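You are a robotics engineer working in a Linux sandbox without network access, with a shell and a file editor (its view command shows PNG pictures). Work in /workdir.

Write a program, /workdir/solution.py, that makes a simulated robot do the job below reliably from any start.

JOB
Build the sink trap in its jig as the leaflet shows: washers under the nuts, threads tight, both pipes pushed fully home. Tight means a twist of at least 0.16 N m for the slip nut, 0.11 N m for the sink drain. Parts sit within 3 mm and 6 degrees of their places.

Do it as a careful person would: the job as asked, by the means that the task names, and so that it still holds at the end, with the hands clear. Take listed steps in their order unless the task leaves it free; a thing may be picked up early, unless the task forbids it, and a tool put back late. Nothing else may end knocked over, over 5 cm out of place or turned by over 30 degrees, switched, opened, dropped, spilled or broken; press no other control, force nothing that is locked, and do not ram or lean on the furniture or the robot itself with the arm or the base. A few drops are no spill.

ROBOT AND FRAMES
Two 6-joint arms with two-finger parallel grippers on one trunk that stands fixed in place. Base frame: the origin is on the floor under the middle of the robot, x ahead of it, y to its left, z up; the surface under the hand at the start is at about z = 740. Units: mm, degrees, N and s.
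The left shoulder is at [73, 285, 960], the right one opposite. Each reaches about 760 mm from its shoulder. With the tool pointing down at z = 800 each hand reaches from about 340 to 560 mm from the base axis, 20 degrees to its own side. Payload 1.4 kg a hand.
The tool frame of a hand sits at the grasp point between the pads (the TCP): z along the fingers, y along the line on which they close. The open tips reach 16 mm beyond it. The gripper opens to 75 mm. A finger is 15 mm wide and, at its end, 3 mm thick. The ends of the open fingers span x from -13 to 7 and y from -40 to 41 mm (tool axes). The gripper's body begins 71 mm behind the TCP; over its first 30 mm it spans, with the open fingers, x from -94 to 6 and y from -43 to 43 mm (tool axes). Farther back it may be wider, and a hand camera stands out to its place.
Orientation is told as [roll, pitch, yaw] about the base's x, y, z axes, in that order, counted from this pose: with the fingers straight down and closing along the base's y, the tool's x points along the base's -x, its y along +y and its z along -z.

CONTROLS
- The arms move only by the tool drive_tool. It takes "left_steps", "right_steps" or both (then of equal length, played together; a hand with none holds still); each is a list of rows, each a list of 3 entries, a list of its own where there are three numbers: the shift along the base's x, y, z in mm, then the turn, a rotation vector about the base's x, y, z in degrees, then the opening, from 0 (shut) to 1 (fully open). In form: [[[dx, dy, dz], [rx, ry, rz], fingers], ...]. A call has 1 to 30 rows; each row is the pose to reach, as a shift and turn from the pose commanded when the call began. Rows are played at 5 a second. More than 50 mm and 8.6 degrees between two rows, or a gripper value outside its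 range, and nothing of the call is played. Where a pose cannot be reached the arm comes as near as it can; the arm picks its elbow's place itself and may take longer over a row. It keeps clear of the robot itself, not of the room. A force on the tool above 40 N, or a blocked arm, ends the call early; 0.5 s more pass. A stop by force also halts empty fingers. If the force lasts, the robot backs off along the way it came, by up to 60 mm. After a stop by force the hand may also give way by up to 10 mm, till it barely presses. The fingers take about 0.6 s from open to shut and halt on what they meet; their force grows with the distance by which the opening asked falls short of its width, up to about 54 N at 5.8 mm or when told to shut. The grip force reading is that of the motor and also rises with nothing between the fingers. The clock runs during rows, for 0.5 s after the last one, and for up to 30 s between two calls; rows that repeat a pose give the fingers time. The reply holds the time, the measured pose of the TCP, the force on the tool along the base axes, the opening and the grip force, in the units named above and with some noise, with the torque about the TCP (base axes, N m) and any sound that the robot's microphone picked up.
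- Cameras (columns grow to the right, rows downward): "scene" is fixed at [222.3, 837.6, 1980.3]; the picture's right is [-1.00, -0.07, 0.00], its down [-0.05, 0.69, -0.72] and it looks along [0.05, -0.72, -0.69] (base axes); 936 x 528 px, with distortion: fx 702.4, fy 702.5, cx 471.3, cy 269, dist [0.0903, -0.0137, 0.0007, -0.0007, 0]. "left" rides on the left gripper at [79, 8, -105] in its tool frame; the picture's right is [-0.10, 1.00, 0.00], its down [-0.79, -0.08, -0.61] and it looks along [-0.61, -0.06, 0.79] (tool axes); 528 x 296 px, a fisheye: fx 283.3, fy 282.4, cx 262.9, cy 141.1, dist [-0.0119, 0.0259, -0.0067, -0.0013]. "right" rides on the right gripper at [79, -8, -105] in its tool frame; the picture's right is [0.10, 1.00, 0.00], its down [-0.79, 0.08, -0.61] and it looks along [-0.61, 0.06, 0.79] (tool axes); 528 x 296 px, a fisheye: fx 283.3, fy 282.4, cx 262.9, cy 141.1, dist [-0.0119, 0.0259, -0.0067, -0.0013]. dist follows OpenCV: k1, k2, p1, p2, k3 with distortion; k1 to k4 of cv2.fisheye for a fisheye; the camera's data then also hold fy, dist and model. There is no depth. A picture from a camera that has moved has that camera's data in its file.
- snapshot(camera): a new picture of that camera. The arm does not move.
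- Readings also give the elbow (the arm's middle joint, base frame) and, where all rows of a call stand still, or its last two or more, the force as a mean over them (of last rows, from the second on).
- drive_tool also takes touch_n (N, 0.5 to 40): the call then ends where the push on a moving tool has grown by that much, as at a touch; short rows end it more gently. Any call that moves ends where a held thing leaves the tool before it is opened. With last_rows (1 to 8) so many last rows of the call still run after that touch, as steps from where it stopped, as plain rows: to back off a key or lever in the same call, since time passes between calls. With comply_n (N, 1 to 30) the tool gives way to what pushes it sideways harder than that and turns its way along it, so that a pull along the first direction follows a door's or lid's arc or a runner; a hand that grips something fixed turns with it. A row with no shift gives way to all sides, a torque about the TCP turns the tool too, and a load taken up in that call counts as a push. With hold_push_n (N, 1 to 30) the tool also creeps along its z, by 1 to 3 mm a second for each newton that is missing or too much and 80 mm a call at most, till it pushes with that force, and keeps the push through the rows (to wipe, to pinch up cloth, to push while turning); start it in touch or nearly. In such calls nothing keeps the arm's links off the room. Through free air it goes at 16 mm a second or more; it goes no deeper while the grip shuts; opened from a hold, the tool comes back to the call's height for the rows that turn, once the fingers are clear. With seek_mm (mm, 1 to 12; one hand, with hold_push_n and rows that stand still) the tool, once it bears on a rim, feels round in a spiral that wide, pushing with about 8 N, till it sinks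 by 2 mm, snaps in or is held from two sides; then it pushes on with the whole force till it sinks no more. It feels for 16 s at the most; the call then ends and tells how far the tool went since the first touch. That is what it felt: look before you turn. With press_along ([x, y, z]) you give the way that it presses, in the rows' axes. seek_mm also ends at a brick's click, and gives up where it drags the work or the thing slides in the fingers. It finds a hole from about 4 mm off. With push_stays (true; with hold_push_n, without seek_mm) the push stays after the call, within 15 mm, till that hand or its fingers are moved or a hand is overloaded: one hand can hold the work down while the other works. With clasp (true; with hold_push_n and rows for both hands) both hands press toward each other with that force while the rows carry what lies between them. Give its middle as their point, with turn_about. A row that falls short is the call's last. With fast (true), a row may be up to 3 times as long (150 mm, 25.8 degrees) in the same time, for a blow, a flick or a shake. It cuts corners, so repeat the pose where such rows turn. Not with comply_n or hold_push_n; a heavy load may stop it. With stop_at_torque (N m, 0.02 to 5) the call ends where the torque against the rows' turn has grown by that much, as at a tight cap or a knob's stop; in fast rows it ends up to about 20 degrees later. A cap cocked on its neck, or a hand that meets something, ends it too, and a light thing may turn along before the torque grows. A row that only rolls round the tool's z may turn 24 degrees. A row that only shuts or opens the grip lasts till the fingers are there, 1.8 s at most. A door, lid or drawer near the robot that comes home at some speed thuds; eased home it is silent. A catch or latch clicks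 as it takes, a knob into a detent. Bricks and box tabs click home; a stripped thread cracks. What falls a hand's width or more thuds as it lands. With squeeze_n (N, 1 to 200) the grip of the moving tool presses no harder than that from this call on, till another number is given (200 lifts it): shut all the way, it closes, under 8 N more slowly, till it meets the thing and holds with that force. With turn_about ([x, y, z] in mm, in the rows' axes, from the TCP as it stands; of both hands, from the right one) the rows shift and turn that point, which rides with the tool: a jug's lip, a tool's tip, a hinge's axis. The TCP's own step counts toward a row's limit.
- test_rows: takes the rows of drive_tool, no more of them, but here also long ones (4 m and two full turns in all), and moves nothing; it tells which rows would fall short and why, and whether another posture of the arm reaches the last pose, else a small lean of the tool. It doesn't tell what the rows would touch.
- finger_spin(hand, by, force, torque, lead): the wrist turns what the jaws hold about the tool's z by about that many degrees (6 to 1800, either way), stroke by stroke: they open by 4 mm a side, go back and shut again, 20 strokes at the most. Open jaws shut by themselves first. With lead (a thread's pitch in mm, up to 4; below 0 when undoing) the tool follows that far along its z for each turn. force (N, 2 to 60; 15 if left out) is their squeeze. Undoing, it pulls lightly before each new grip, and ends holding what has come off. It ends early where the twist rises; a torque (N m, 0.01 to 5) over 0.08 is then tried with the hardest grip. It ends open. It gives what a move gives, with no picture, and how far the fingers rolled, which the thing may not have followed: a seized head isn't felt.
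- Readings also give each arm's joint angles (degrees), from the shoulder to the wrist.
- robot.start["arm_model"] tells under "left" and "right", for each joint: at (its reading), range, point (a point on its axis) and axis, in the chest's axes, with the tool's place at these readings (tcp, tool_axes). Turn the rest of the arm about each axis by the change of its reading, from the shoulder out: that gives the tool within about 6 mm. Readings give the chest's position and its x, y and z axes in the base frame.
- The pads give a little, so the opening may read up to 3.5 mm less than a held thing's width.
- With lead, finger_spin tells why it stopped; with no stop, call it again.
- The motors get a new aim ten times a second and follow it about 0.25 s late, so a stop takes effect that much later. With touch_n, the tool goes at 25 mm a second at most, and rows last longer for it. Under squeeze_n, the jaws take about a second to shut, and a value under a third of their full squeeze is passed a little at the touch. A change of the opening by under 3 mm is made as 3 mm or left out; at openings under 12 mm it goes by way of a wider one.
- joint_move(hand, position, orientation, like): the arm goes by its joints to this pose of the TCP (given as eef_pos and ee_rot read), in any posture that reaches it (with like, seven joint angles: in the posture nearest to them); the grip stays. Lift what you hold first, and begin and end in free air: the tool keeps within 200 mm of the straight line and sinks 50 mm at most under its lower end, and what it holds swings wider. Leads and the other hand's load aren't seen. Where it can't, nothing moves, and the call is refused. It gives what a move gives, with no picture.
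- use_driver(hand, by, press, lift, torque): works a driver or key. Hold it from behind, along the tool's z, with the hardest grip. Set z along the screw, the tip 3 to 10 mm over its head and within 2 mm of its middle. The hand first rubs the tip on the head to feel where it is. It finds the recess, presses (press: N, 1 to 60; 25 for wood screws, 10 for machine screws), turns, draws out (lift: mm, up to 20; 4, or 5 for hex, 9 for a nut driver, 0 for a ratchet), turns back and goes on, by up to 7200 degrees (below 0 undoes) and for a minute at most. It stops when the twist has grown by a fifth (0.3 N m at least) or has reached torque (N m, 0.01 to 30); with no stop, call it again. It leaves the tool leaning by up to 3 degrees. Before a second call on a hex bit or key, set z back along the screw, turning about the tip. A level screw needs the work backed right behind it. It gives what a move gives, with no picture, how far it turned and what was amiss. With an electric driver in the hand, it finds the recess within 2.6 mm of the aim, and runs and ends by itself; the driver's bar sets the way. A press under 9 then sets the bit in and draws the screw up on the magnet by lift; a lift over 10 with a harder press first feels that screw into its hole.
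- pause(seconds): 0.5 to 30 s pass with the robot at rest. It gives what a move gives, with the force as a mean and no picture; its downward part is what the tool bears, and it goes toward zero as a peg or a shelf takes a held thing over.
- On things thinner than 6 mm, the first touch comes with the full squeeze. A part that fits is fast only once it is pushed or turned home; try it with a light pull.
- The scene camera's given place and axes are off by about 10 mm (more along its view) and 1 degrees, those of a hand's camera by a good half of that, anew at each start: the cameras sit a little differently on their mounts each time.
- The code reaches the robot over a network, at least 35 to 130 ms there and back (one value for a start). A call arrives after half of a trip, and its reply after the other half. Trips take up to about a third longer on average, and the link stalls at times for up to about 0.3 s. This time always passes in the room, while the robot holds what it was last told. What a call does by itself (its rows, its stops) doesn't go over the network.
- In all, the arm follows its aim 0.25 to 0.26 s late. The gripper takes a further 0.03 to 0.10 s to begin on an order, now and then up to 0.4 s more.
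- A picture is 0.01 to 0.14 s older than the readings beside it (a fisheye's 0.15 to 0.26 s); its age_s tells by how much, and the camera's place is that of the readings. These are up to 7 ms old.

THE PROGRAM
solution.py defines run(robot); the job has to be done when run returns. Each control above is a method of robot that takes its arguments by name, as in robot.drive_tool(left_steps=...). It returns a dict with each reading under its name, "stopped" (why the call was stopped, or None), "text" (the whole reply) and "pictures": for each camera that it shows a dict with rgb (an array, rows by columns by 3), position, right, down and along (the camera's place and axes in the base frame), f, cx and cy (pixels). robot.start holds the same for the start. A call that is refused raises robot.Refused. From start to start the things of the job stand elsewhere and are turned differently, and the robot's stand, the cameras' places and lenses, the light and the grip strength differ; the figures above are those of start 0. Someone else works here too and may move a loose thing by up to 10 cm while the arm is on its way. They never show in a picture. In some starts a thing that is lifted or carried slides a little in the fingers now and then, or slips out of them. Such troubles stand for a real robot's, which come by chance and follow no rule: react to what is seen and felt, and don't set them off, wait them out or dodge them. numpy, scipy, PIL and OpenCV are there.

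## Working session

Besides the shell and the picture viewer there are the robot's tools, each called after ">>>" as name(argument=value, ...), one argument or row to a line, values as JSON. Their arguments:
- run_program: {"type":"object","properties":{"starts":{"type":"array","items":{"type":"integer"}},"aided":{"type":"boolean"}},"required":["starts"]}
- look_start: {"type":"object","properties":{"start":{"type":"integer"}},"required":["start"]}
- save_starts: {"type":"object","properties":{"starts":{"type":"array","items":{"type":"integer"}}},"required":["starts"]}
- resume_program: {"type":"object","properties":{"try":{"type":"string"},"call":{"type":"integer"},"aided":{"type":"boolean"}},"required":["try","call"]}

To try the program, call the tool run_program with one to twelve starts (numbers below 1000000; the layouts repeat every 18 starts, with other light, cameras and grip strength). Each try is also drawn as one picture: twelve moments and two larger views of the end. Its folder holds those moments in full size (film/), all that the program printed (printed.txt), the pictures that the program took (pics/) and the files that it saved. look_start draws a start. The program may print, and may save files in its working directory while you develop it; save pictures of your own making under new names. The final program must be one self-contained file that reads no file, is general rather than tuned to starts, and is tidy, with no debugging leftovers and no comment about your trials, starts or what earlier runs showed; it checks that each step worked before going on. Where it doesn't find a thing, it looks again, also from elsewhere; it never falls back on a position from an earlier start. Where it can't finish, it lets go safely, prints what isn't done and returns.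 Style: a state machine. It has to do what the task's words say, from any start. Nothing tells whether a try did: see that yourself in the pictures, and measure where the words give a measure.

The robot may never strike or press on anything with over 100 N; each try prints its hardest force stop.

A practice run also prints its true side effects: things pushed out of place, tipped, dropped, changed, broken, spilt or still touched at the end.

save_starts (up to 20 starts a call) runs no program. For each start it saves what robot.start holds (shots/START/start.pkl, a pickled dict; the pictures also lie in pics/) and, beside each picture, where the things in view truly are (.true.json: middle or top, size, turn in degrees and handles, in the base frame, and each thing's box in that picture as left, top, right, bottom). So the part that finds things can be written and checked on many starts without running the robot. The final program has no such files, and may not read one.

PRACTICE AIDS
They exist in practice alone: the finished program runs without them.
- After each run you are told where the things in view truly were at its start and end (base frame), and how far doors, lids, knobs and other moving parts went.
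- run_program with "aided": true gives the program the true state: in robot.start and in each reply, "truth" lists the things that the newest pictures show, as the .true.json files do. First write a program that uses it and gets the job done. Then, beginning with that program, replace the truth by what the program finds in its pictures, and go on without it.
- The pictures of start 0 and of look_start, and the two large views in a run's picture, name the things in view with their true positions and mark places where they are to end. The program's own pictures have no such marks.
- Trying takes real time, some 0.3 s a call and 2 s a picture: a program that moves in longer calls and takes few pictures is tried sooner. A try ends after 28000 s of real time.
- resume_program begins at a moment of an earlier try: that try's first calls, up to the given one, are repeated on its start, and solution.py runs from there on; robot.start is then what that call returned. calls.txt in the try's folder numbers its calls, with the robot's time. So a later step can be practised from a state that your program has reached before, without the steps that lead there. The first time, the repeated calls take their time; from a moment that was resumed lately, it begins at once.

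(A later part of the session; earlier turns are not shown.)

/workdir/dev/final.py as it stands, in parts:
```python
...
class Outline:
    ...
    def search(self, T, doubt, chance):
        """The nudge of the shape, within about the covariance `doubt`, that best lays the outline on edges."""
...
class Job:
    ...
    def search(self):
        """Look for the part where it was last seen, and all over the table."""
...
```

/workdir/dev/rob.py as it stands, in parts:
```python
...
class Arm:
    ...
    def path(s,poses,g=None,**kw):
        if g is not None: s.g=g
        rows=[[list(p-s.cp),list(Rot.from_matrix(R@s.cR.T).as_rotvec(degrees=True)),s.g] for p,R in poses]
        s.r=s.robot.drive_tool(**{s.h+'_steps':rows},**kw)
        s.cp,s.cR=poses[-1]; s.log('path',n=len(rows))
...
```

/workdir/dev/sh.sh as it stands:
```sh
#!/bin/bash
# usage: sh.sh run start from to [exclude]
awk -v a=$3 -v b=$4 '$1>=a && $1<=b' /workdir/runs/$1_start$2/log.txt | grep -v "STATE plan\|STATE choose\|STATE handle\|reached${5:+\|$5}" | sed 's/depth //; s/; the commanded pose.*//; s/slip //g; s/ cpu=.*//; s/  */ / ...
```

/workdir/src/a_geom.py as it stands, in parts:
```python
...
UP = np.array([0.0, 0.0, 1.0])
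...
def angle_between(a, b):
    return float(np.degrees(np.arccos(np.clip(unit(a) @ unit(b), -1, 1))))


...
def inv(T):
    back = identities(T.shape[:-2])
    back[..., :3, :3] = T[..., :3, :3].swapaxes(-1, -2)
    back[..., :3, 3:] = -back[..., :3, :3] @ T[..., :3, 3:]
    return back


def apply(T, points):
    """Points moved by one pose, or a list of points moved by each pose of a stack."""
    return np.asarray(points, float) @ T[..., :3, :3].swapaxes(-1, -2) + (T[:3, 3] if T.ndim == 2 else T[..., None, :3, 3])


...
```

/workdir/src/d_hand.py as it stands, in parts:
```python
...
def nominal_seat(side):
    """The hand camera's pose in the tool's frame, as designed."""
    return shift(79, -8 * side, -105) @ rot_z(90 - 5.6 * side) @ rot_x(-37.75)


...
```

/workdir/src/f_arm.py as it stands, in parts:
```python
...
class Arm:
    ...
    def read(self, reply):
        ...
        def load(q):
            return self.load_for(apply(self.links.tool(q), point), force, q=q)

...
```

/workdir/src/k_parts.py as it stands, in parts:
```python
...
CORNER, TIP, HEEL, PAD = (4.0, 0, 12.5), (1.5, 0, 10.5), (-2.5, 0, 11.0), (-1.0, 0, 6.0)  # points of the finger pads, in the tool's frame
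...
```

View /workdir/runs/071_start114/film.png

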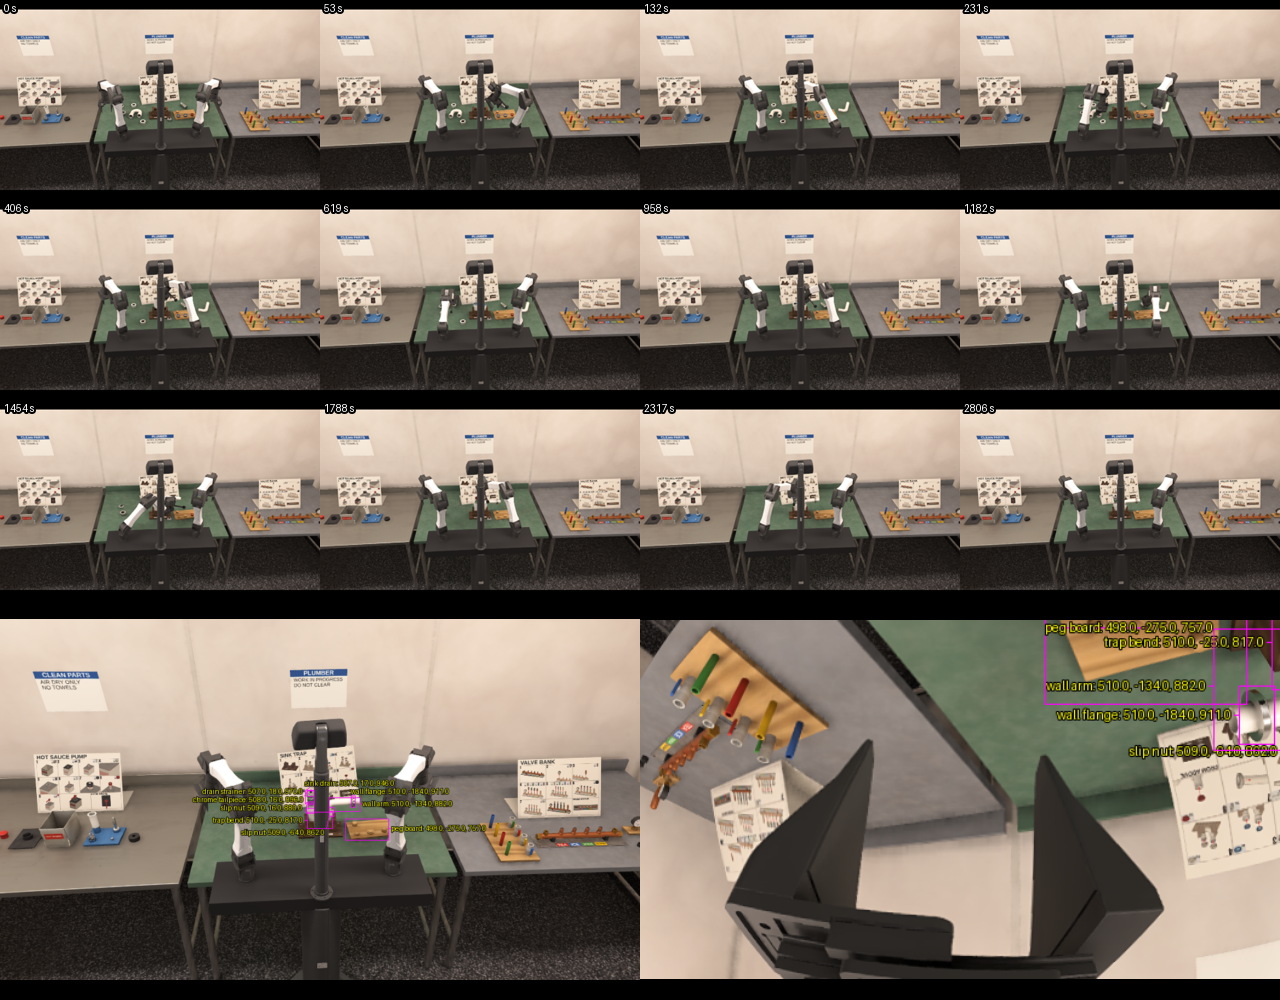

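```bash
cd /workdir/dev; python - <<'E'
import glob,re
for d in sorted(glob.glob('/workdir/runs/070_start*')):
    L=open(d+'/log.txt').read().split('\n'); out=[]; sh=[]
    for l in L:
        m=re.search(r' lean \[(.*)\]',l)
        if m:
            if sh: out.append('(%s)'%sh[-1]); sh=[]
            out.append('L[%s]'%' '.join('%.1f'%float(x) for x in m.group(1).split()))
        m=re.search(r' shove (\S+) (\S+)',l)
        if m: sh.append('%d:%s/%s'%(len(sh),m.group(1),m.group(2)))
    if sh: out.append('(%s)'%sh[-1])
    last=[l for l in L if 'EXAMINED trap bend' in l][-1]
    print(d[-3:],' '.join(out),'END',re.search(r'bend \[.*',last).group(0))
E
grep -n -A32 "^JIG = \|^def make_jig\|^BEND = " ../src/g_models.py | head -60
```

```text
101 L[-3.8 1.6] (7:0.13/0.5) L[-1.2 1.7] (2:-0.69/0.0) L[-1.2 0.4] (5:-0.11/0.25) L[-1.0 1.1] (2:-0.73/0.0) L[-1.1 0.1] (4:-1.23/0.25) L[-1.4 0.2] (4:0.12/0.0) L[-1.1 0.8] (2:-0.33/0.0) L[-1.2 0.8] (5:-0.45/0.5) L[-1.6 0.7] (7:0.21/0.75) END bend [-0.8  0.1 -0.   0.7  0.9 -0.2] bend 510 -125 817 y-90 t1
103 L[-4.3 1.4] (8:0.29/0.25) L[-0.8 1.2] (2:-0.21/0.0) L[-0.9 0.5] (2:-0.63/0.0) L[-0.9 0.9] (3:0.09/0.0) L[-0.7 0.4] (2:-0.42/0.0) L[-0.7 0.8] (3:-0.88/0.0) L[-1.5 0.5] (6:-0.28/0.25) END bend [-0.4  0.2  0.2  0.8  0.6  0. ] bend 510 -125 817 y-90 t1
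107 L[-2.9 1.7] (2:0.12/0.0) L[-0.4 1.8] (5:0.46/0.0) L[-0.9 0.6] (3:0.39/0.0) L[-1.1 1.1] (1:0.3/0.0) L[-1.1 1.3] (6:0.09/0.5) L[-1.4 -0.4] (2:-0.8/0.0) L[-1.0 0.2] (2:-0.56/0.0) L[-1.0 0.9] (1:-0.31/0.0) END bend [-0.7  0.4 -0.3  0.9  0.6 -0.6] bend 378 -414 817 y-135 t1
t65 L[-4.0 1.6] (7:-0.34/0.5) L[-1.0 1.5] (4:-0.02/0.0) L[-0.9 0.3] (4:-1.06/0.25) L[-1.0 0.8] (3:-0.08/0.0) L[-0.7 1.1] (2:0.02/0.0) L[-0.8 0.5] (5:-0.12/0.25) L[-1.0 0.9] (4:0.34/0.0) END bend [-0.3  0.1  0.1  0.9  0.5 -0.4] bend 510 -125 817 y-90 t1
t89  END bend [ 0.7 -0.1  1.7 -0.5  0.2 -0. ] bend 379 -414 817 y-135 t0
t91 L[-2.3 1.4] (6:0.37/0.5) L[-0.3 1.5] (4:-0.47/0.0) L[-1.1 0.0] (5:0.17/0.25) L[-1.1 1.0] (3:-0.28/0.0) L[-1.1 0.8] (4:0.26/0.0) L[-1.1 0.9] (6:-0.41/0.5) L[-1.0 1.0] (4:0.48/0.0) L[-1.0 0.9] (4:0.39/0.0) END bend [-0.5  0.6  0.1  1.2  0.8 -0. ] bend 510 -25 817 y-90 t1
t92 L[3.4 1.1] (8:-0.05/0.75) L[0.1 1.3] (4:-0.78/0.0) END bend [ 0.7 -0.1  0.2 -0.1 -0.4 -0.2] bend 510 75 817 y-90 t1
t93 L[2.8 1.5] (9:-0.2/0.75) L[0.1 1.4] (5:0.24/0.25) L[-0.2 1.1] (3:-1.09/0.0) END bend [-0.  -0.1 -0.1 -0.1 -0.  -0.2] bend 510 25 817 y-90 t0
t95 L[4.4 1.6] (9:-0.82/1.0) L[-0.4 1.5] (5:-0.25/0.0) L[-0.7 -0.2] (3:-0.51/0.0) L[-0.6 0.7] (3:-0.15/0.0) L[-0.7 0.3] (3:-0.01/0.0) L[-0.7 0.8] (3:-0.2/0.0) L[-0.9 -0.1] (3:-1.96/0.0) L[-0.7 1.0] (3:-0.26/0.0) END bend [-0.1 -0.2 -0.1 -0.1  0.4  0. ] bend 560 25 817 y-90 t0
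t96 L[3.9 1.7] (6:-1.48/0.5) L[-0.5 0.9] (3:-0.89/0.25) L[-0.8 1.3] (4:-0.49/0.0) L[-1.0 -0.2] (2:-1.34/0.0) L[0.4 0.8] (3:0.17/0.0) L[-1.3 1.4] (7:-0.06/0.0) L[-1.5 0.7] (7:-1.36/0.75) L[-0.8 1.4] (4:-0.18/0.0) END bend [-0.5 -0.3  0.3 -0.   0.8 -0.4] bend 510 -25 817 y-90 t1
t97 L[3.5 -1.8] (5:-0.28/0.25) L[-0.7 -1.4] (2:-0.72/0.0) END bend [-1.4 -1.9  0.1 -1.3  1.6 -0. ] bend 510 75 817 y-90 t2
t98 L[-1.3 1.8] (4:0.29/0.25) L[-1.4 0.3] (7:-0.45/0.75) L[-0.9 1.0] (4:0.43/0.0) L[-1.1 1.1] (6:-0.22/0.5) L[-0.9 1.0] (4:0.43/0.0) L[-0.9 1.0] (4:0.3/0.0) L[-1.0 0.4] (3:-0.34/0.0) L[-1.1 0.9] (2:0.06/0.0) L[-1.1 0.8] (5:0.21/0.25) END bend [-0.3  0.7 -0.5  0.9  0.7 -0.1] bend 560 -75 817 y-90 t1
47:JIG = jig_shape()
48:BEND = Shape([(Elbow(40, 17.5, 180), shift(0, 0, 57.5) @ rot_x(-90)), (bend_leg(72.5), shift(-40, 0, 57.5)),
49-              (bend_leg(52.5), shift(40, 0, 57.5))], (0, 0, 70), 90)
50-WALL_ARM = Shape([(pipe(45), shift(0, 0, 45) @ rot_x(180)), (Elbow(30, 16, 90), shift(30, 0, 45) @ rot_x(90) @ rot_z(90)),
51-                  (pipe(125), shift(30, 0, 75) @ rot_y(90))], (70, 0, 50), 105)
52-TAILPIECE = turned_shape([(14, 0), (16, 0), (16, 73.5), (16, 85), (14, 85)], [0, 1, 2, 3, 4])
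53-NUT = turned_shape([(22, 0), (25.5, 0), (25.5, 18), (24.5, 20), (16.85, 20), (16.85, 16.6), (22, 16.6)], [0, 1, 3, 4, 5])
54-DRAIN = turned_shape([(16.5, 0), (20, 0), (20, 37), (29, 37), (29, 39), (18, 39), (16.5, 36.5)], [0, 1, 3, 4, 5])
55-FLANGE = turned_shape([(17.6, 0), (29, 0), (29, 8.8), (25.5, 13), (21.5, 16), (17.6, 16)], [0, 1, 2, 5])
56-WASHER = turned_shape([(16.5, 0), (18.1, 0), (19, 9.8), (16.5, 9.8)], [0, 1, 2, 3], BLUE)
57-GASKET = turned_shape([(10.6, 0), (13, 0), (13, 7.3), (16, 7.3), (16, 9.8), (10.6, 9.8)], [0, 1, 3, 4, 5], RED)
58-STRAINER = turned_shape([(0, 0), (16.5, 0), (16.5, 12), (21, 12), (21, 13.5), (3, 13.5), (3, 21), (6.3, 21), (6.3, 31.5),
59-                         (4.3, 33.5), (0, 33.5)], [1, 4, 7, 9])
60-BOARD = Shape([Box((-110, -67.5, 0), (110, 67.5, 14)), Lines(*[rectangle(-110, 110, -67.5, 67.5, z) for z in (0, 14)])],
61-              (0, 0, 7), 130, 1.5)
62-PEG_TOPS = np.array([(x, -35, 22.0) for x in (-75, -5, 65)])
63-PEGS = Shape([(Turned([(0, 14), (r, 14), (r, top), (0, top)], []), shift(x, y, 0))
64-              for x, y, r, top in ((-75, -35, 17, 22), (-5, -35, 17, 22), (65, -35, 14, 22), (65, -35, 9, 25), (-75, 30, 13, 34))],
65-             (0, 0, 20), 110)
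66-LEAFLET = Shape([(Box((-225, 0, 0), (225, 150, 340)), rot_x(-30))], (0, 150, 110), 300, 3.0)
67-LEAFLET_FACE = apply(rot_x(-33), [(-222, 0, 0), (222, 0, 0), (222, 0, 340), (-222, 0, 340)])
68-JIG_LABELS = [np.array(rectangle(s * 17, s * 64, -56, -35, 10)[:4], float) for s in (-1, 1)]
```

```bash
cd /workdir/dev; sed -n 1,46p ../src/g_models.py; for s in 65 91 92 93 95 96 97 98 101 103 107; do grep "EXAMINED wall flange" ../runs/070_start$s/log.txt | tail -1 | cut -c1-140; done; W=200 bash sh.sh 070 91 1290 1420 "watched" | sed 's/#gauge.*drift/#/' | cut -c1-150 | head -70
```

```text
# ---------------------------------------------------------------- the jig and the parts
# Each part's frame has z up as it is assembled, and its origin at its lowest point.

TABLE, NEUTRAL, WOOD, BROWN, BLUE, RED, UNKNOWN = range(7)
WHITE, CHROME = 7, 8  # two kinds of NEUTRAL


def rectangle(x0, x1, y0, y1, z):
    return [(x0, y0, z), (x1, y0, z), (x1, y1, z), (x0, y1, z), (x0, y0, z)]


def jig_shape():
    """The jig, with x from SINK to WALL and its labels toward -y."""
    plate, wall, cheek = 10.1, 85.8, 76.5
    solids, lines = [Box((-110, -60, 0), (110, 60, plate))], [rectangle(-110, 110, -60, 60, z) for z in (0, plate)]
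    for s in (-1, 1):
        solids += [Box((s * 58.1, -32, plate), (s * 78.2, 32, wall - 1.7)), Box((s * 61, -32, plate), (s * 78.2, 32, wall))]
        lines += [rectangle(s * 19.8, s * 60.6, -53, -38.1, plate), rectangle(s * 61, s * 78.2, -32, 32, wall),
                  [(s * 78.2, -32, plate), (s * 78.2, 32, plate)]]
        for u in (-1, 1):
            solids.append(Box((s * 31.15, u * 17.9, plate), (s * 78.2, u * 32, cheek - 1.7)))
            lines += [[(s * 78.2, u * 32, wall), (s * 78.2, u * 32, plate), (s * 31.15, u * 32, plate),
                       (s * 31.15, u * 32, cheek), (s * 58.1, u * 32, cheek)],
                      [(s * 31.15, u * 32, plate), (s * 31.15, u * 17.9, plate), (s * 31.15, u * 17.9, cheek - 2.9)],
                      [(s * 31.15, u * 32, cheek), (s * 31.15, u * 20.8, cheek)]]
    return Shape(solids + [Lines(*lines)], (0, 0, 30), 130, 1.5)


def turned_shape(profile, rings, hue=None):
    profile = np.array(profile, float)
    (radius, top), bottom = profile.max(0), profile[:, 1].min()
    return Shape([Turned(profile, profile[rings])], (0, 0, (top + bottom) / 2), np.hypot(radius, (top - bottom) / 2) + 1, 0.6, hue)


def bend_leg(length):
    profile = [(14, 0), (17.5, 0), (17.5, length - 30), (21.5, length - 28), (21.5, length), (20, length),
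               (20, length - 3), (16.2, length - 3.1), (16.2, length - 26), (14, length - 26)]
    return Turned(profile, profile[3:6])


def pipe(length):
    return Turned([(14, 0), (16, 0), (16, length), (14, length)], [(16, length), (14, length)])


1795 EXAMINED wall flange 0.8 1.6 0.0 bend [-0.2  1.3  0.1  1.7  0.7  0. ] flange 507 -286 906 y179 t89
1570 EXAMINED wall flange -0.8 1.6 0.0 bend [ 0.2  0.8  0.2  1.4  0.6 -0.5] flange 507 -187 907 y-179 t90
1388 EXAMINED wall flange 1.2 1.6 0.0 bend [ 0.8  0.4  0.3  0.1 -0.4 -0.2] flange 511 -84 909 y-178 t91
1553 EXAMINED wall flange 0.8 1.6 0.0 bend [-0.   0.4  0.1  0.1  0.3  0.2] flange 510 -134 908 y0 t90
2254 EXAMINED wall flange 0.8 1.6 0.0 bend [-0.   0.9  0.   0.5  0.7  0.1] flange 561 -136 907 y0 t90
1594 EXAMINED wall flange 0.4 1.6 0.0 bend [-0.7  0.2  0.2  0.3  1.1 -0.2] flange 509 -185 906 y-161 t89
1725 EXAMINED wall flange 0.4 1.6 0.0 bend [-1.1 -1.2  0.2 -1.1  1.8  0.2] flange 518 -88 903 y1 t88
1659 EXAMINED wall flange -0.0 1.6 0.0 bend [-0.2  0.8 -0.6  0.8  0.8 -0.1] flange 560 -237 906 y-178 t89
1620 EXAMINED wall flange -0.4 1.6 0.0 bend [-0.4  0.1 -0.   0.5  0.9  0.2] flange 508 -287 905 y180 t89
1652 EXAMINED wall flange 0.8 1.6 0.0 bend [-0.7  1.5  0.5  1.5  1.1  0.5] flange 509 -285 907 y0 t89
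1455 EXAMINED wall flange -0.4 1.6 0.0 bend [-0.5  1.2 -0.   1.6  0.6 -0.4] flange 263 -528 907 y135 t90
1290 # [ 0.1 -0. -
1292 # [ 0. 0. -0.
1292 EXAMINED wall arm 0.4 0.1 0.7 bend [-1.8 1.5 0.1 1.7 2.1 -0.1] arm 508 -137 875 y-90 t3
1294 # [ 0. 0. 0
1297 # [-0.1 0. 0.1 0
1297 EXAMINED trap bend -0.0 0.6 2.5 bend [-2.1 0.8 0.1 1.4 2. -0.4] bend 510 -25 817 y-90 t3
1297 STATE stand_upright trap bend t=2287
1297 lean [-2.28 1.38]
1297 grasp 344.51 right 53.19 58 0
1301 # [-0.1 0.1 -0.1 -
1303 # [0. 0.1 0. 0.1 0
1305 # [ 0.1 -0. 0. -0. 
1305 shove 11.84 0.0 [ 6. 11.6 -1.4 -3.6 0.9 -0.3]
1306 shove 6.49 0.0 [ 1.9 6.4 3.3 -2.9 1.2 -2. ]
1307 shove 2.28 0.0 [ 0.8 2.2 0.6 -2.8 2.1 -2.9]
1308 shove 2.47 0.0 [ 0.3 2.5 0.7 -3. 2. -2.8]
1309 shove 0.73 0.25 [ 0.7 0.7 0.1 -3.5 2. -3.1]
1310 shove 0.81 0.25 [ 0.5 0.8 -0. -3.7 2. -2.9]
1311 shove 0.37 0.5 [ 0.5 0.4 0.3 -3.9 1.9 -3. ]
1316 # [ 0. 0. 0. 0. -0
1316 STATE inspect trap bend t=2312
1319 # [ 0. 0.1 -0.
1321 # [-0. 0.1 0.
1321 EXAMINED wall arm 0.3 0.1 0.7 bend [-0.2 1.1 0.3 1.8 0. -0. ] arm 507 -134 880 y-90 t2
1323 # [-0. 0. 0.
1326 # [-0.1 -0. 0.1 
1326 EXAMINED trap bend -0.2 1.0 1.5 bend [-0.6 0.6 0.2 1.5 0. -0.3] bend 510 -25 817 y-90 t2
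1326 STATE stand_upright trap bend t=2336
1326 lean [-0.29 1.51]
1326 grasp 362.98 left 74.87 58 0
1332 # [ 0.1 -0.1 -0.1 0.
1335 # [-0. 0.1 -0. 0. 0.
1337 # [-0. 0. -0. -0. 0.
1337 shove 8.87 0.0 [ 8.8 -0.9 -0.9 0.5 1.9 0. ]
1338 shove 5.26 0.0 [ 5.3 -0.3 -0.3 0.1 1.5 -1.2]
1339 shove 2.74 0.0 [ 2.7 -0.3 -0.8 -0. 1.4 -1.9]
1340 shove 0.57 0.0 [ 0.6 -0.2 0.3 -0. 1.9 -2.1]
1341 shove -0.47 0.0 [-0.5 0.2 -0.9 0.2 1.8 -2.3]
1346 # [-0.1 -0.1 -0. 0.2
1346 STATE inspect trap bend t=2369
1349 # [ 0. -0.1 -0.
1351 # [ 0.1 0.1 0
1351 EXAMINED wall arm 0.3 0.1 0.8 bend [-0.8 0.4 0.4 0.4 0.9 -0.2] arm 510 -136 878 y-90 t1
1353 # [ 0. 0.1 -0.
1356 # [-0.1 0. 0.1 -
1356 EXAMINED trap bend -0.3 0.3 0.9 bend [-0.9 -0.3 0.3 0. 0.9 -0.4] bend 510 -25 817 y-90 t1
1356 STATE stand_upright trap bend t=2395
1356 lean [-1.11 0.02]
1356 grasp 340.62 right 51.79 58 0
1360 # [ 0.1 -0.1 -0.1 
1363 # [ 0.1 0. -0. 0. 
1365 # [ 0.1 -0. -0. 0.1
1365 shove 10.71 0.0 [ 3.4 10.6 -0.2 -1.6 -0.7 -2.8]
1366 shove 7.16 0.0 [-0.4 7.2 -0.1 -2.7 0. -2.4]
1367 shove 2.12 0.0 [ 1.3 2.1 -1. -3. 0.3 -2.9]
1368 shove 0.77 0.0 [ 0.8 0.7 2. -3. 0.2 -2.8]
1369 shove 1.15 0.0 [-0.4 1.2 1.1 -3.1 0.5 -2.7]
1370 shove 0.17 0.25 [-0.7 0.2 0.9 -3.4 0.6 -2.8]
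1375 # [-0. 0. -0. -0.2
1375 STATE inspect trap bend t=2421
1378 # [ 0.1 -0. 
1380 # [ 0. -0. -0. -0
1380 EXAMINED wall arm 0.3 0.1 0.8 bend [-1.2 0.2 0.4 0.7 1.4 -0.1] arm 508 -136 878 y-90 t1
1382 # [ 0. 0. 0
1385 # [-0.1 0. 0.1 
1385 EXAMINED trap bend -0.3 0.8 1.3 bend [-0.7 0.2 0.4 1. 0.8 -0.1] bend 510 -25 817 y-90 t1
1385 STATE stand_upright trap bend t=2442
1385 lean [-1.07 0.97]
1385 grasp 338.85 right 52.78 58 0
1389 # [ 0. 0.1 -0.1 -0
```

```bash
cd /workdir/runs/071_start117; ls pics | grep png | sed -n 50,75p | tr '\n' ' '; cat pics/$(ls pics | grep json | sed -n 60p) | head -c 500; echo; sed -n 120,215p calls.txt | awk '{printf "%s:%s:%s ",$1,$2,substr($4,1,2)}'
```

```text
1085_right.png 1088_right.png 1093_right.png 109_left.png 1102_right.png 1106_right.png 1112_right.png 1117_right.png 1122_right.png 1124_right.png 1126_right.png 1128_right.png 1133_left.png 1138_left.png 113_left.png 1140_left.png 1142_left.png 1145_left.png 1147_left.png 1149_left.png 1151_left.png 1153_left.png 1155_left.png 1158_right.png 115_left.png 1160_right.png {"position": [394.0, -269.7, 1065.8], "right": [-0.7179, 0.6156, -0.3252], "down": [0.1751, 0.6118, 0.7714], "along": [0.6739, 0.4969, -0.5469], "f": 283.3, "cx": 262.9, "cy": 141.1, "fy": 282.4, "dist": [-0.0119, 0.0259, -0.0067, -0.0013], "model": "fisheye", "age_s": 0.234}
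120:281.2:sn 121:285.9:dr 122:285.9:sn 123:289.2:dr 124:291.1:dr 125:291.2:sn 126:295.8:dr 127:295.9:sn 128:298.2:dr 129:298.2:sn 130:302.9:dr 131:303.0:sn 132:336.1:dr 133:337.3:dr 134:343.9:dr 135:344.0:sn 136:346.3:dr 137:346.4:sn 138:348.5:dr 139:349.5:dr 140:349.6:sn 141:351.4:dr 142:351.5:sn 143:353.7:dr 144:354.7:dr 145:356.5:dr 146:357.7:dr 147:358.9:dr 148:360.4:dr 149:361.8:dr 150:362.8:dr 151:364.8:dr 152:366.2:dr 153:368.6:dr 154:383.8:dr 155:384.8:dr 156:386.1:dr 157:389.9:dr 158:394.5:dr 159:394.6:sn 160:396.9:dr 161:396.9:sn 162:398.9:dr 163:398.9:sn 164:400.0:dr 165:401.0:dr 166:402.0:dr 167:402.1:sn 168:403.5:dr 169:405.5:dr 170:405.6:sn 171:409.4:dr 172:412.4:dr 173:412.5:sn 174:414.8:dr 175:415.8:dr 176:416.8:dr 177:418.4:dr 178:419.9:dr 179:422.3:dr 180:428.1:dr 181:431.5:dr 182:433.1:dr 183:439.1:dr 184:439.1:sn 185:441.1:dr 186:441.2:sn 187:443.2:dr 188:444.2:dr 189:444.2:sn 190:445.3:dr 191:446.3:dr 192:446.4:sn 193:447.5:dr 194:448.9:dr 195:450.9:dr 196:450.9:sn 197:456.4:dr 198:456.5:sn 199:458.3:dr 200:465.0:dr 201:466.8:dr 202:466.9:sn 203:469.2:dr 204:469.3:sn 205:471.5:dr 206:472.6:dr 207:472.6:sn 208:473.8:dr 209:474.7:dr 210:475.7:dr 211:476.7:dr 212:477.7:dr 213:478.7:dr 214:479.7:dr 215:480.7:dr 
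```

```bash
cd /workdir/dev; cat > sheet.py <<'E'
import sys,glob,cv2,numpy as np,os
run=sys.argv[1]; ims=[]
for n in sys.argv[2:]:
    f=glob.glob('/workdir/runs/%s/pics/%03d_*.png'%(run,int(n)))[0]; im=cv2.imread(f)[::-1,::-1]
    w,h=map(int,os.environ.get('C','360,260').split(',')); x0=(528-w)//2; y0=296-h-int(os.environ.get('Y',0))
    im=np.ascontiguousarray(im[y0:y0+h,x0:x0+w]); cv2.putText(im,n+f[-9],(3,14),0,.5,(0,255,255),1); ims.append(im)
k=int(os.environ.get('K',3))
while len(ims)%k: ims.append(0*ims[0])
cv2.imwrite('v.png',np.vstack([np.hstack(ims[i:i+k]) for i in range(0,len(ims),k)]))
E
python sheet.py 071_start117 135 137 140 142 159 161 163 167 170
```

```text
Traceback (most recent call last):
  File "/workdir/dev/sheet.py", line 4, in <module>
    f=glob.glob('/workdir/runs/%s/pics/%03d_*.png'%(run,int(n)))[0]; im=cv2.imread(f)[::-1,::-1]
      ~~~~~~~~~~~~~~~~~~~~~~~~~~~~~~~~~~~~~~~~~~~~~~~~~~~~~~~~~~^^^
IndexError: list index out of range
```

View /workdir/dev/v.png

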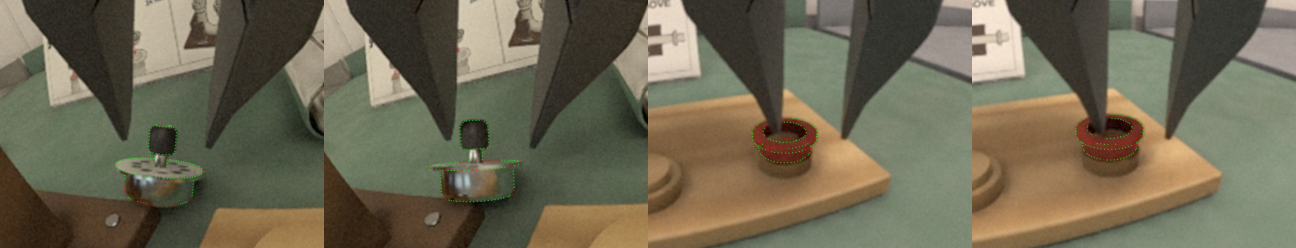

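```bash
cd /workdir/runs/071_start117; ls pics | grep png | sort -n | sed -n 50,85p | tr '\n' ' '
```

```text
151_right.png 155_right.png 157_right.png 159_right.png 161_right.png 166_left.png 168_left.png 171_left.png 173_left.png 192_right.png 194_right.png 196_right.png 200_right.png 204_right.png 207_right.png 219_left.png 221_left.png 224_left.png 227_left.png 232_left.png 234_left.png 238_right.png 240_right.png 243_right.png 253_right.png 262_right.png 269_right.png 272_right.png 281_right.png 292_right.png 296_right.png 298_right.png 301_right.png 303_right.png 307_right.png 309_right.png 
```

```bash
cd /workdir/dev; python sheet.py 071_start117 166 168 171 173 219 221 224 227 232
```

```text
(no output)
```

View /workdir/dev/v.png

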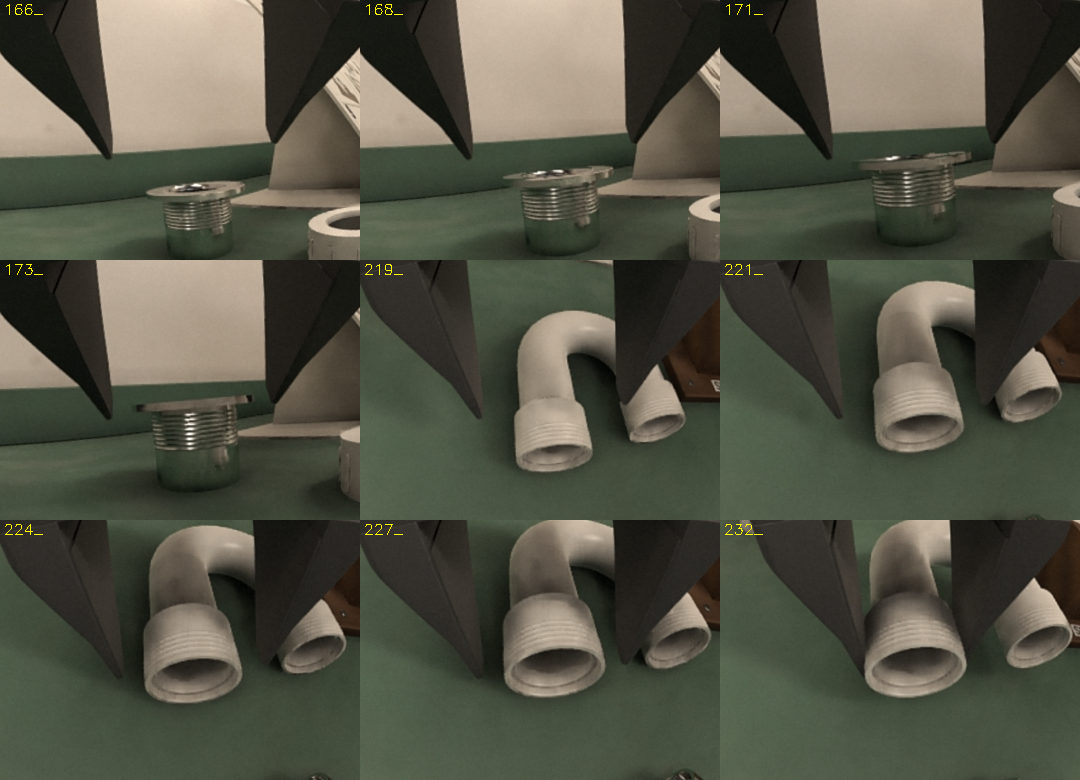

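```bash
cd /workdir/dev; cat > thumbs.py <<'E'
import sys,glob,cv2,numpy as np,os
run,a,b,step=sys.argv[1],*map(int,sys.argv[2:5]); ims=[]
fs=sorted(glob.glob('/workdir/runs/%s/pics/*.png'%run),key=lambda f:int(os.path.basename(f).split('_')[0]))
for f in [f for f in fs if a<=int(os.path.basename(f).split('_')[0])<=b][::step]:
    im=cv2.resize(cv2.imread(f)[::-1,::-1][36:,100:428],None,fx=.45,fy=.45,interpolation=cv2.INTER_AREA); cv2.putText(im,os.path.basename(f).replace('_','')[:5],(2,11),0,.4,(0,255,255),1); ims.append(im)
k=8
while len(ims)%k: ims.append(0*ims[0])
cv2.imwrite('v.png',np.vstack([np.hstack(ims[i:i+k]) for i in range(0,len(ims),k)])); print(len(ims),os.path.basename(fs[-1]))
E
python thumbs.py 071_start113 1130 1400 2
```

```text
40 1678_right.png
```

View /workdir/dev/v.png

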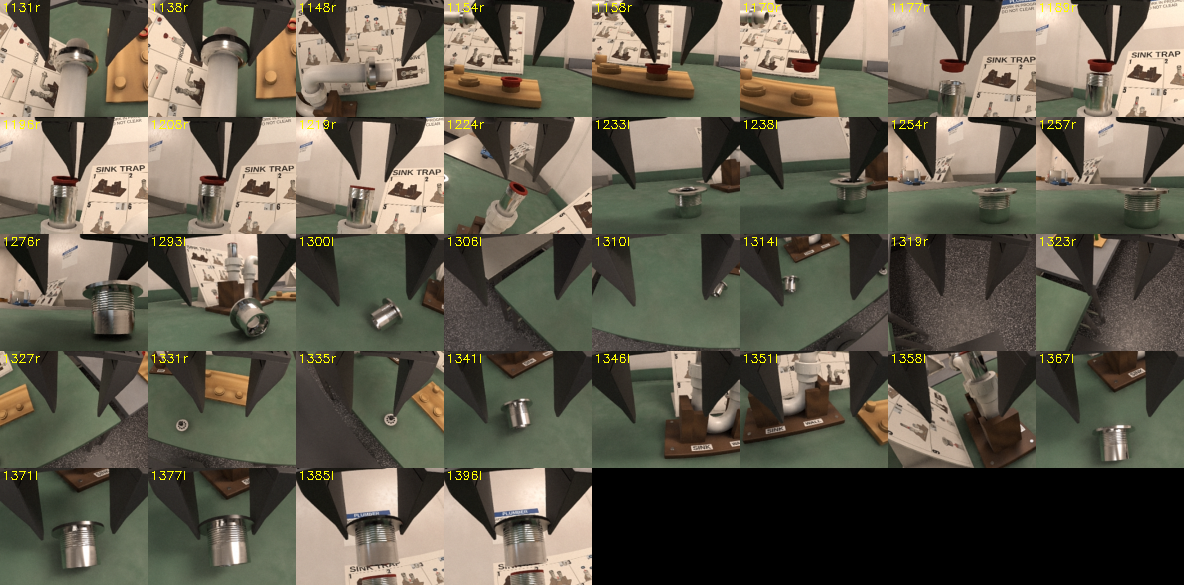

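```bash
cd /workdir/dev; ls ../runs/071_start113/pics | grep png | sort -n | awk -F_ '$1>=1230 && $1<=1295' | tr '\n' ' '; echo; for s in 65 91 92 93 95 96 97 98 101 103 107; do echo "== $s"; awk '/PLAN sink drain/{p=1} /STATE (bring|choose)/{p=0} p&&/PLAN|closed|TROUBLE/' ../runs/070_start$s/log.txt | cut -c1-130 | sed 's/PLAN sink drain//'; done
```

```text
1233_left.png 1235_left.png 1238_left.png 1242_left.png 1254_right.png 1255_right.png 1257_right.png 1267_right.png 1276_right.png 1292_left.png 1293_left.png 
== 65
1313  pick l z45 t59 j3=122 o17 | place l z45 t56 j3=60 o17
1330   closed 56.5 58 53.6
1332  place l z45 t55 j3=57 o17
== 91
1065  pick l z38 t52 j3=158 o17 | place l z38 t50 j3=81 o17
1076   closed 56.1 58 52.8
1078  place l z38 t50 j3=81 o17
== 92
1028  pick l z38 t52 j3=53 o17 | place l z38 t50 j3=100 o17
1039   closed 56.2 58 55.4
1041  place l z39 t47 j3=98 o17
== 93
1185  pick l z38 t45 j3=103 o17 | place l z38 t42 j3=84 o17
1200   closed 56.1 58 58.5
1202  place l z37 t43 j3=86 o17
== 95
1770  pick l z38 t52 j3=160 o17 | place l z38 t50 j3=78 o17
1786   closed 57.0 58 56.8
1788  place l z37 t49 j3=76 o17
== 96
1050  pick l z38 t45 j3=119 o17 | place l z38 t43 j3=75 o17
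1069   closed 56.1 58 52.4
1071  place l z38 t44 j3=77 o17
== 97
1023  pick l z37 t52 j3=63 o17 | place l z38 t50 j3=106 o17
1037   closed 56.2 58 52.1
1039  place l z38 t48 j3=103 o17
== 98
1078  pick l z38 t52 j3=71 o17 | place l z38 t50 j3=53 o17
1099   closed 57.0 58 56.7
1101  place l z38 t53 j3=62 o17
== 101
1092  pick l z45 t60 j3=122 o17 | place l z45 t57 j3=62 o17
1111   closed 56.7 58 53.7
1113  place l z45 t53 j3=53 o17
== 103
998  pick r z37 t52 j3=51 o17 | place r z38 t53 j3=104 o17
1013   closed 56.6 58 51.9
1015  place r z37 t53 j3=104 o17
1111  pick l z38 t54 j3=72 o17 | pass>r z38 | place r z38 t38 j3=81 o17
1139   closed 56.8 58 51.5
1141  pass>r z38 | place r z38 t38 j3=81 o17
1157   closed 56.8 58 52.1
1163  place r z38 t39 j3=83 o17
== 107
1000  pick r z38 t22 j3=83 o17 | place r z38 t24 j3=106 o17
1014   closed 56.8 58 56.8
1016  place r z38 t24 j3=106 o17
```

```bash
cd /workdir/dev; C=300,220 K=4 python sheet.py 071_start113 1233 1235 1238 1242 1255 1257 1267 1276; python - <<'E'
from core import *
for run,ns in (('071_start113',(1233,1235,1238,1242,1255,1257,1267,1276)),('071_start117',(166,168,171,173))):
  for n in ns:
    f=glob.glob('/workdir/runs/%s/pics/%d_*.json'%(run,n))[0]; d=json.load(open(f)); side=1 if 'right' in f else -1
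    C=np.eye(4); C[:3,:3]=np.array([d['right'],d['down'],d['along']]).T; C[:3,3]=d['position']; T=C@inv(nominal_seat(side))
    print(n,'PAD',apply(T,PAD).round(0),'tilt',round(angle_between(T[:3,2],-UP)),'y up',T[2,1].round(2))
E
sed -n 1,57p ../src/d_hand.py
```

```text
1233 PAD [351. 286. 799.] tilt 51 y up -0.06
1235 PAD [388. 257. 788.] tilt 52 y up -0.06
1238 PAD [406. 247. 786.] tilt 47 y up -0.07
1242 PAD [423. 245. 788.] tilt 47 y up -0.06
1255 PAD [398. 218. 804.] tilt 54 y up 0.14
1257 PAD [415. 232. 799.] tilt 55 y up 0.1
1267 PAD [425. 247. 792.] tilt 56 y up 0.09
1276 PAD [430. 253. 789.] tilt 59 y up 0.1
166 PAD [710.  88. 821.] tilt 62 y up -0.04
168 PAD [727.  79. 810.] tilt 61 y up -0.03
171 PAD [736.  72. 803.] tilt 60 y up -0.04
173 PAD [742.  68. 796.] tilt 60 y up -0.04


# ---------------------------------------------------------------- the gripper
# Finger points are (x, u, z) in the tool's frame, with u counted outward from the pad.

FULL_OPENING = 75.0
FINGER_TIP = [(-17.6, 0.5, 1.9), (-4.4, 0.1, 14.5), (7.4, 0.5, 16.0), (6.5, 3.0, 14.5), (6.65, 7.65, -12.5)]
FINGER_EDGES = {-1: [(-46.6, 1.9, -35.6)] + FINGER_TIP + [(6.4, 23.7, -50.1), (3.8, 25.7, -63.0)],
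                1: [(-55.2, 1.8, -46.2)] + FINGER_TIP + [(7.1, 24.7, -55.1), (6.8, 25.0, -62.0)]}
SLIDER_EDGES = ([(7.25, -8.0, -64.9), (7.25, -33.0, -64.9)], [(3.3, -35.3, -65.1), (1.5, -35.3, -71.7)])
FINGER_BALLS = np.array([  # x, u, z, radius
    (5.3, 1.6, 14.3, 1.7), (1.0, 1.6, 14.0, 1.7), (-3.2, 1.6, 13.3, 1.7),
    (4.8, 2.1, 9.5, 2.2), (-1.5, 2.1, 9.0, 2.2), (-7.5, 2.1, 8.0, 2.2),
    (4.3, 2.7, 3.0, 2.7), (-5.0, 2.7, 2.5, 2.7), (-14.0, 2.7, 1.5, 2.7),
    (3.6, 3.5, -5.0, 3.5), (-8.0, 3.5, -5.0, 3.5), (-19.0, 3.5, -5.5, 3.5),
    (2.5, 4.6, -15.0, 4.7), (-11.0, 4.6, -15.0, 4.7), (-25.0, 4.6, -15.0, 4.7),
    (0.5, 7.0, -27.0, 7.5), (-16.0, 7.0, -27.0, 7.5), (-32.0, 7.0, -27.0, 7.5),
    (-2.0, 10.5, -41.0, 10.5), (-21.0, 10.5, -41.0, 10.5), (-40.0, 10.5, -41.0, 10.5),
    (-3.0, 14.0, -57.0, 14.0), (-29.0, 14.0, -57.0, 14.0), (-55.0, 14.0, -57.0, 14.0), (-78.0, 13.0, -68.0, 15.0)])
BODY_BALLS = np.array([(x, y, -78.0, 17.0) for x in (-82, -56, -30, -4) for y in (-32, -11, 11, 32)]
                      + [(-44, 0, -105, 36), (-44, 0, -135, 36), (15, 0, -118, 15), (42, 0, -118, 14), (62, 0, -116, 14)])


def finger_points(points, side, finger, opening):
    P = np.array(points, float)
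    P[..., 1] = side * finger * (P[..., 1] + opening / 2)
    return P


def nominal_seat(side):
    """The hand camera's pose in the tool's frame, as designed."""
    return shift(79, -8 * side, -105) @ rot_z(90 - 5.6 * side) @ rot_x(-37.75)


def finger_shape(side, opening):
    lines = [finger_points(FINGER_EDGES[finger], side, finger, opening) for finger in (-1, 1)]
    lines += [finger_points(edge, side, -1, opening) for edge in SLIDER_EDGES]
    return Shape([Lines(*map(list, lines))], (0, 0, -20), 1.0)


def hand_blocks(side, opening):
    """Corners of convex blocks that cover what the hand's own camera sees of it."""
    blocks = [[(x, y, z) for x in (-94, 9) for y in (-47, 47) for z in (-71, -100)],
              finger_points([(x, u, z) for x in (-15, 7.5) for u in (-35.5, 25) for z in (-64.8, -80)], side, -1, opening),
              finger_points([(x, u, z) for x in (-94, -70) for u in (-35.5, 25) for z in (-64.8, -80)], side, 1, opening)]
    for finger, edge in FINGER_EDGES.items():
        blocks.append(finger_points(FINGER_TIP, side, finger, opening))
        upper = edge[:2] + edge[5:] + [(-70, 2, -63), (-70, 25, -63), (7, 25, -72), (7, 3, -63)]
        blocks.append(finger_points(upper, side, finger, opening))
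    return [np.array(block, float) for block in blocks]


@functools.lru_cache(maxsize=200)
def hand_balls(side, opening):
    """Balls (x, y, z, radius) that cover the gripper and its camera."""
    fingers = [finger_points(FINGER_BALLS, side, finger, opening) for finger in (-1, 1)]
    return np.vstack(fingers + [BODY_BALLS, [(83, -8 * side, -110, 24)]])
```

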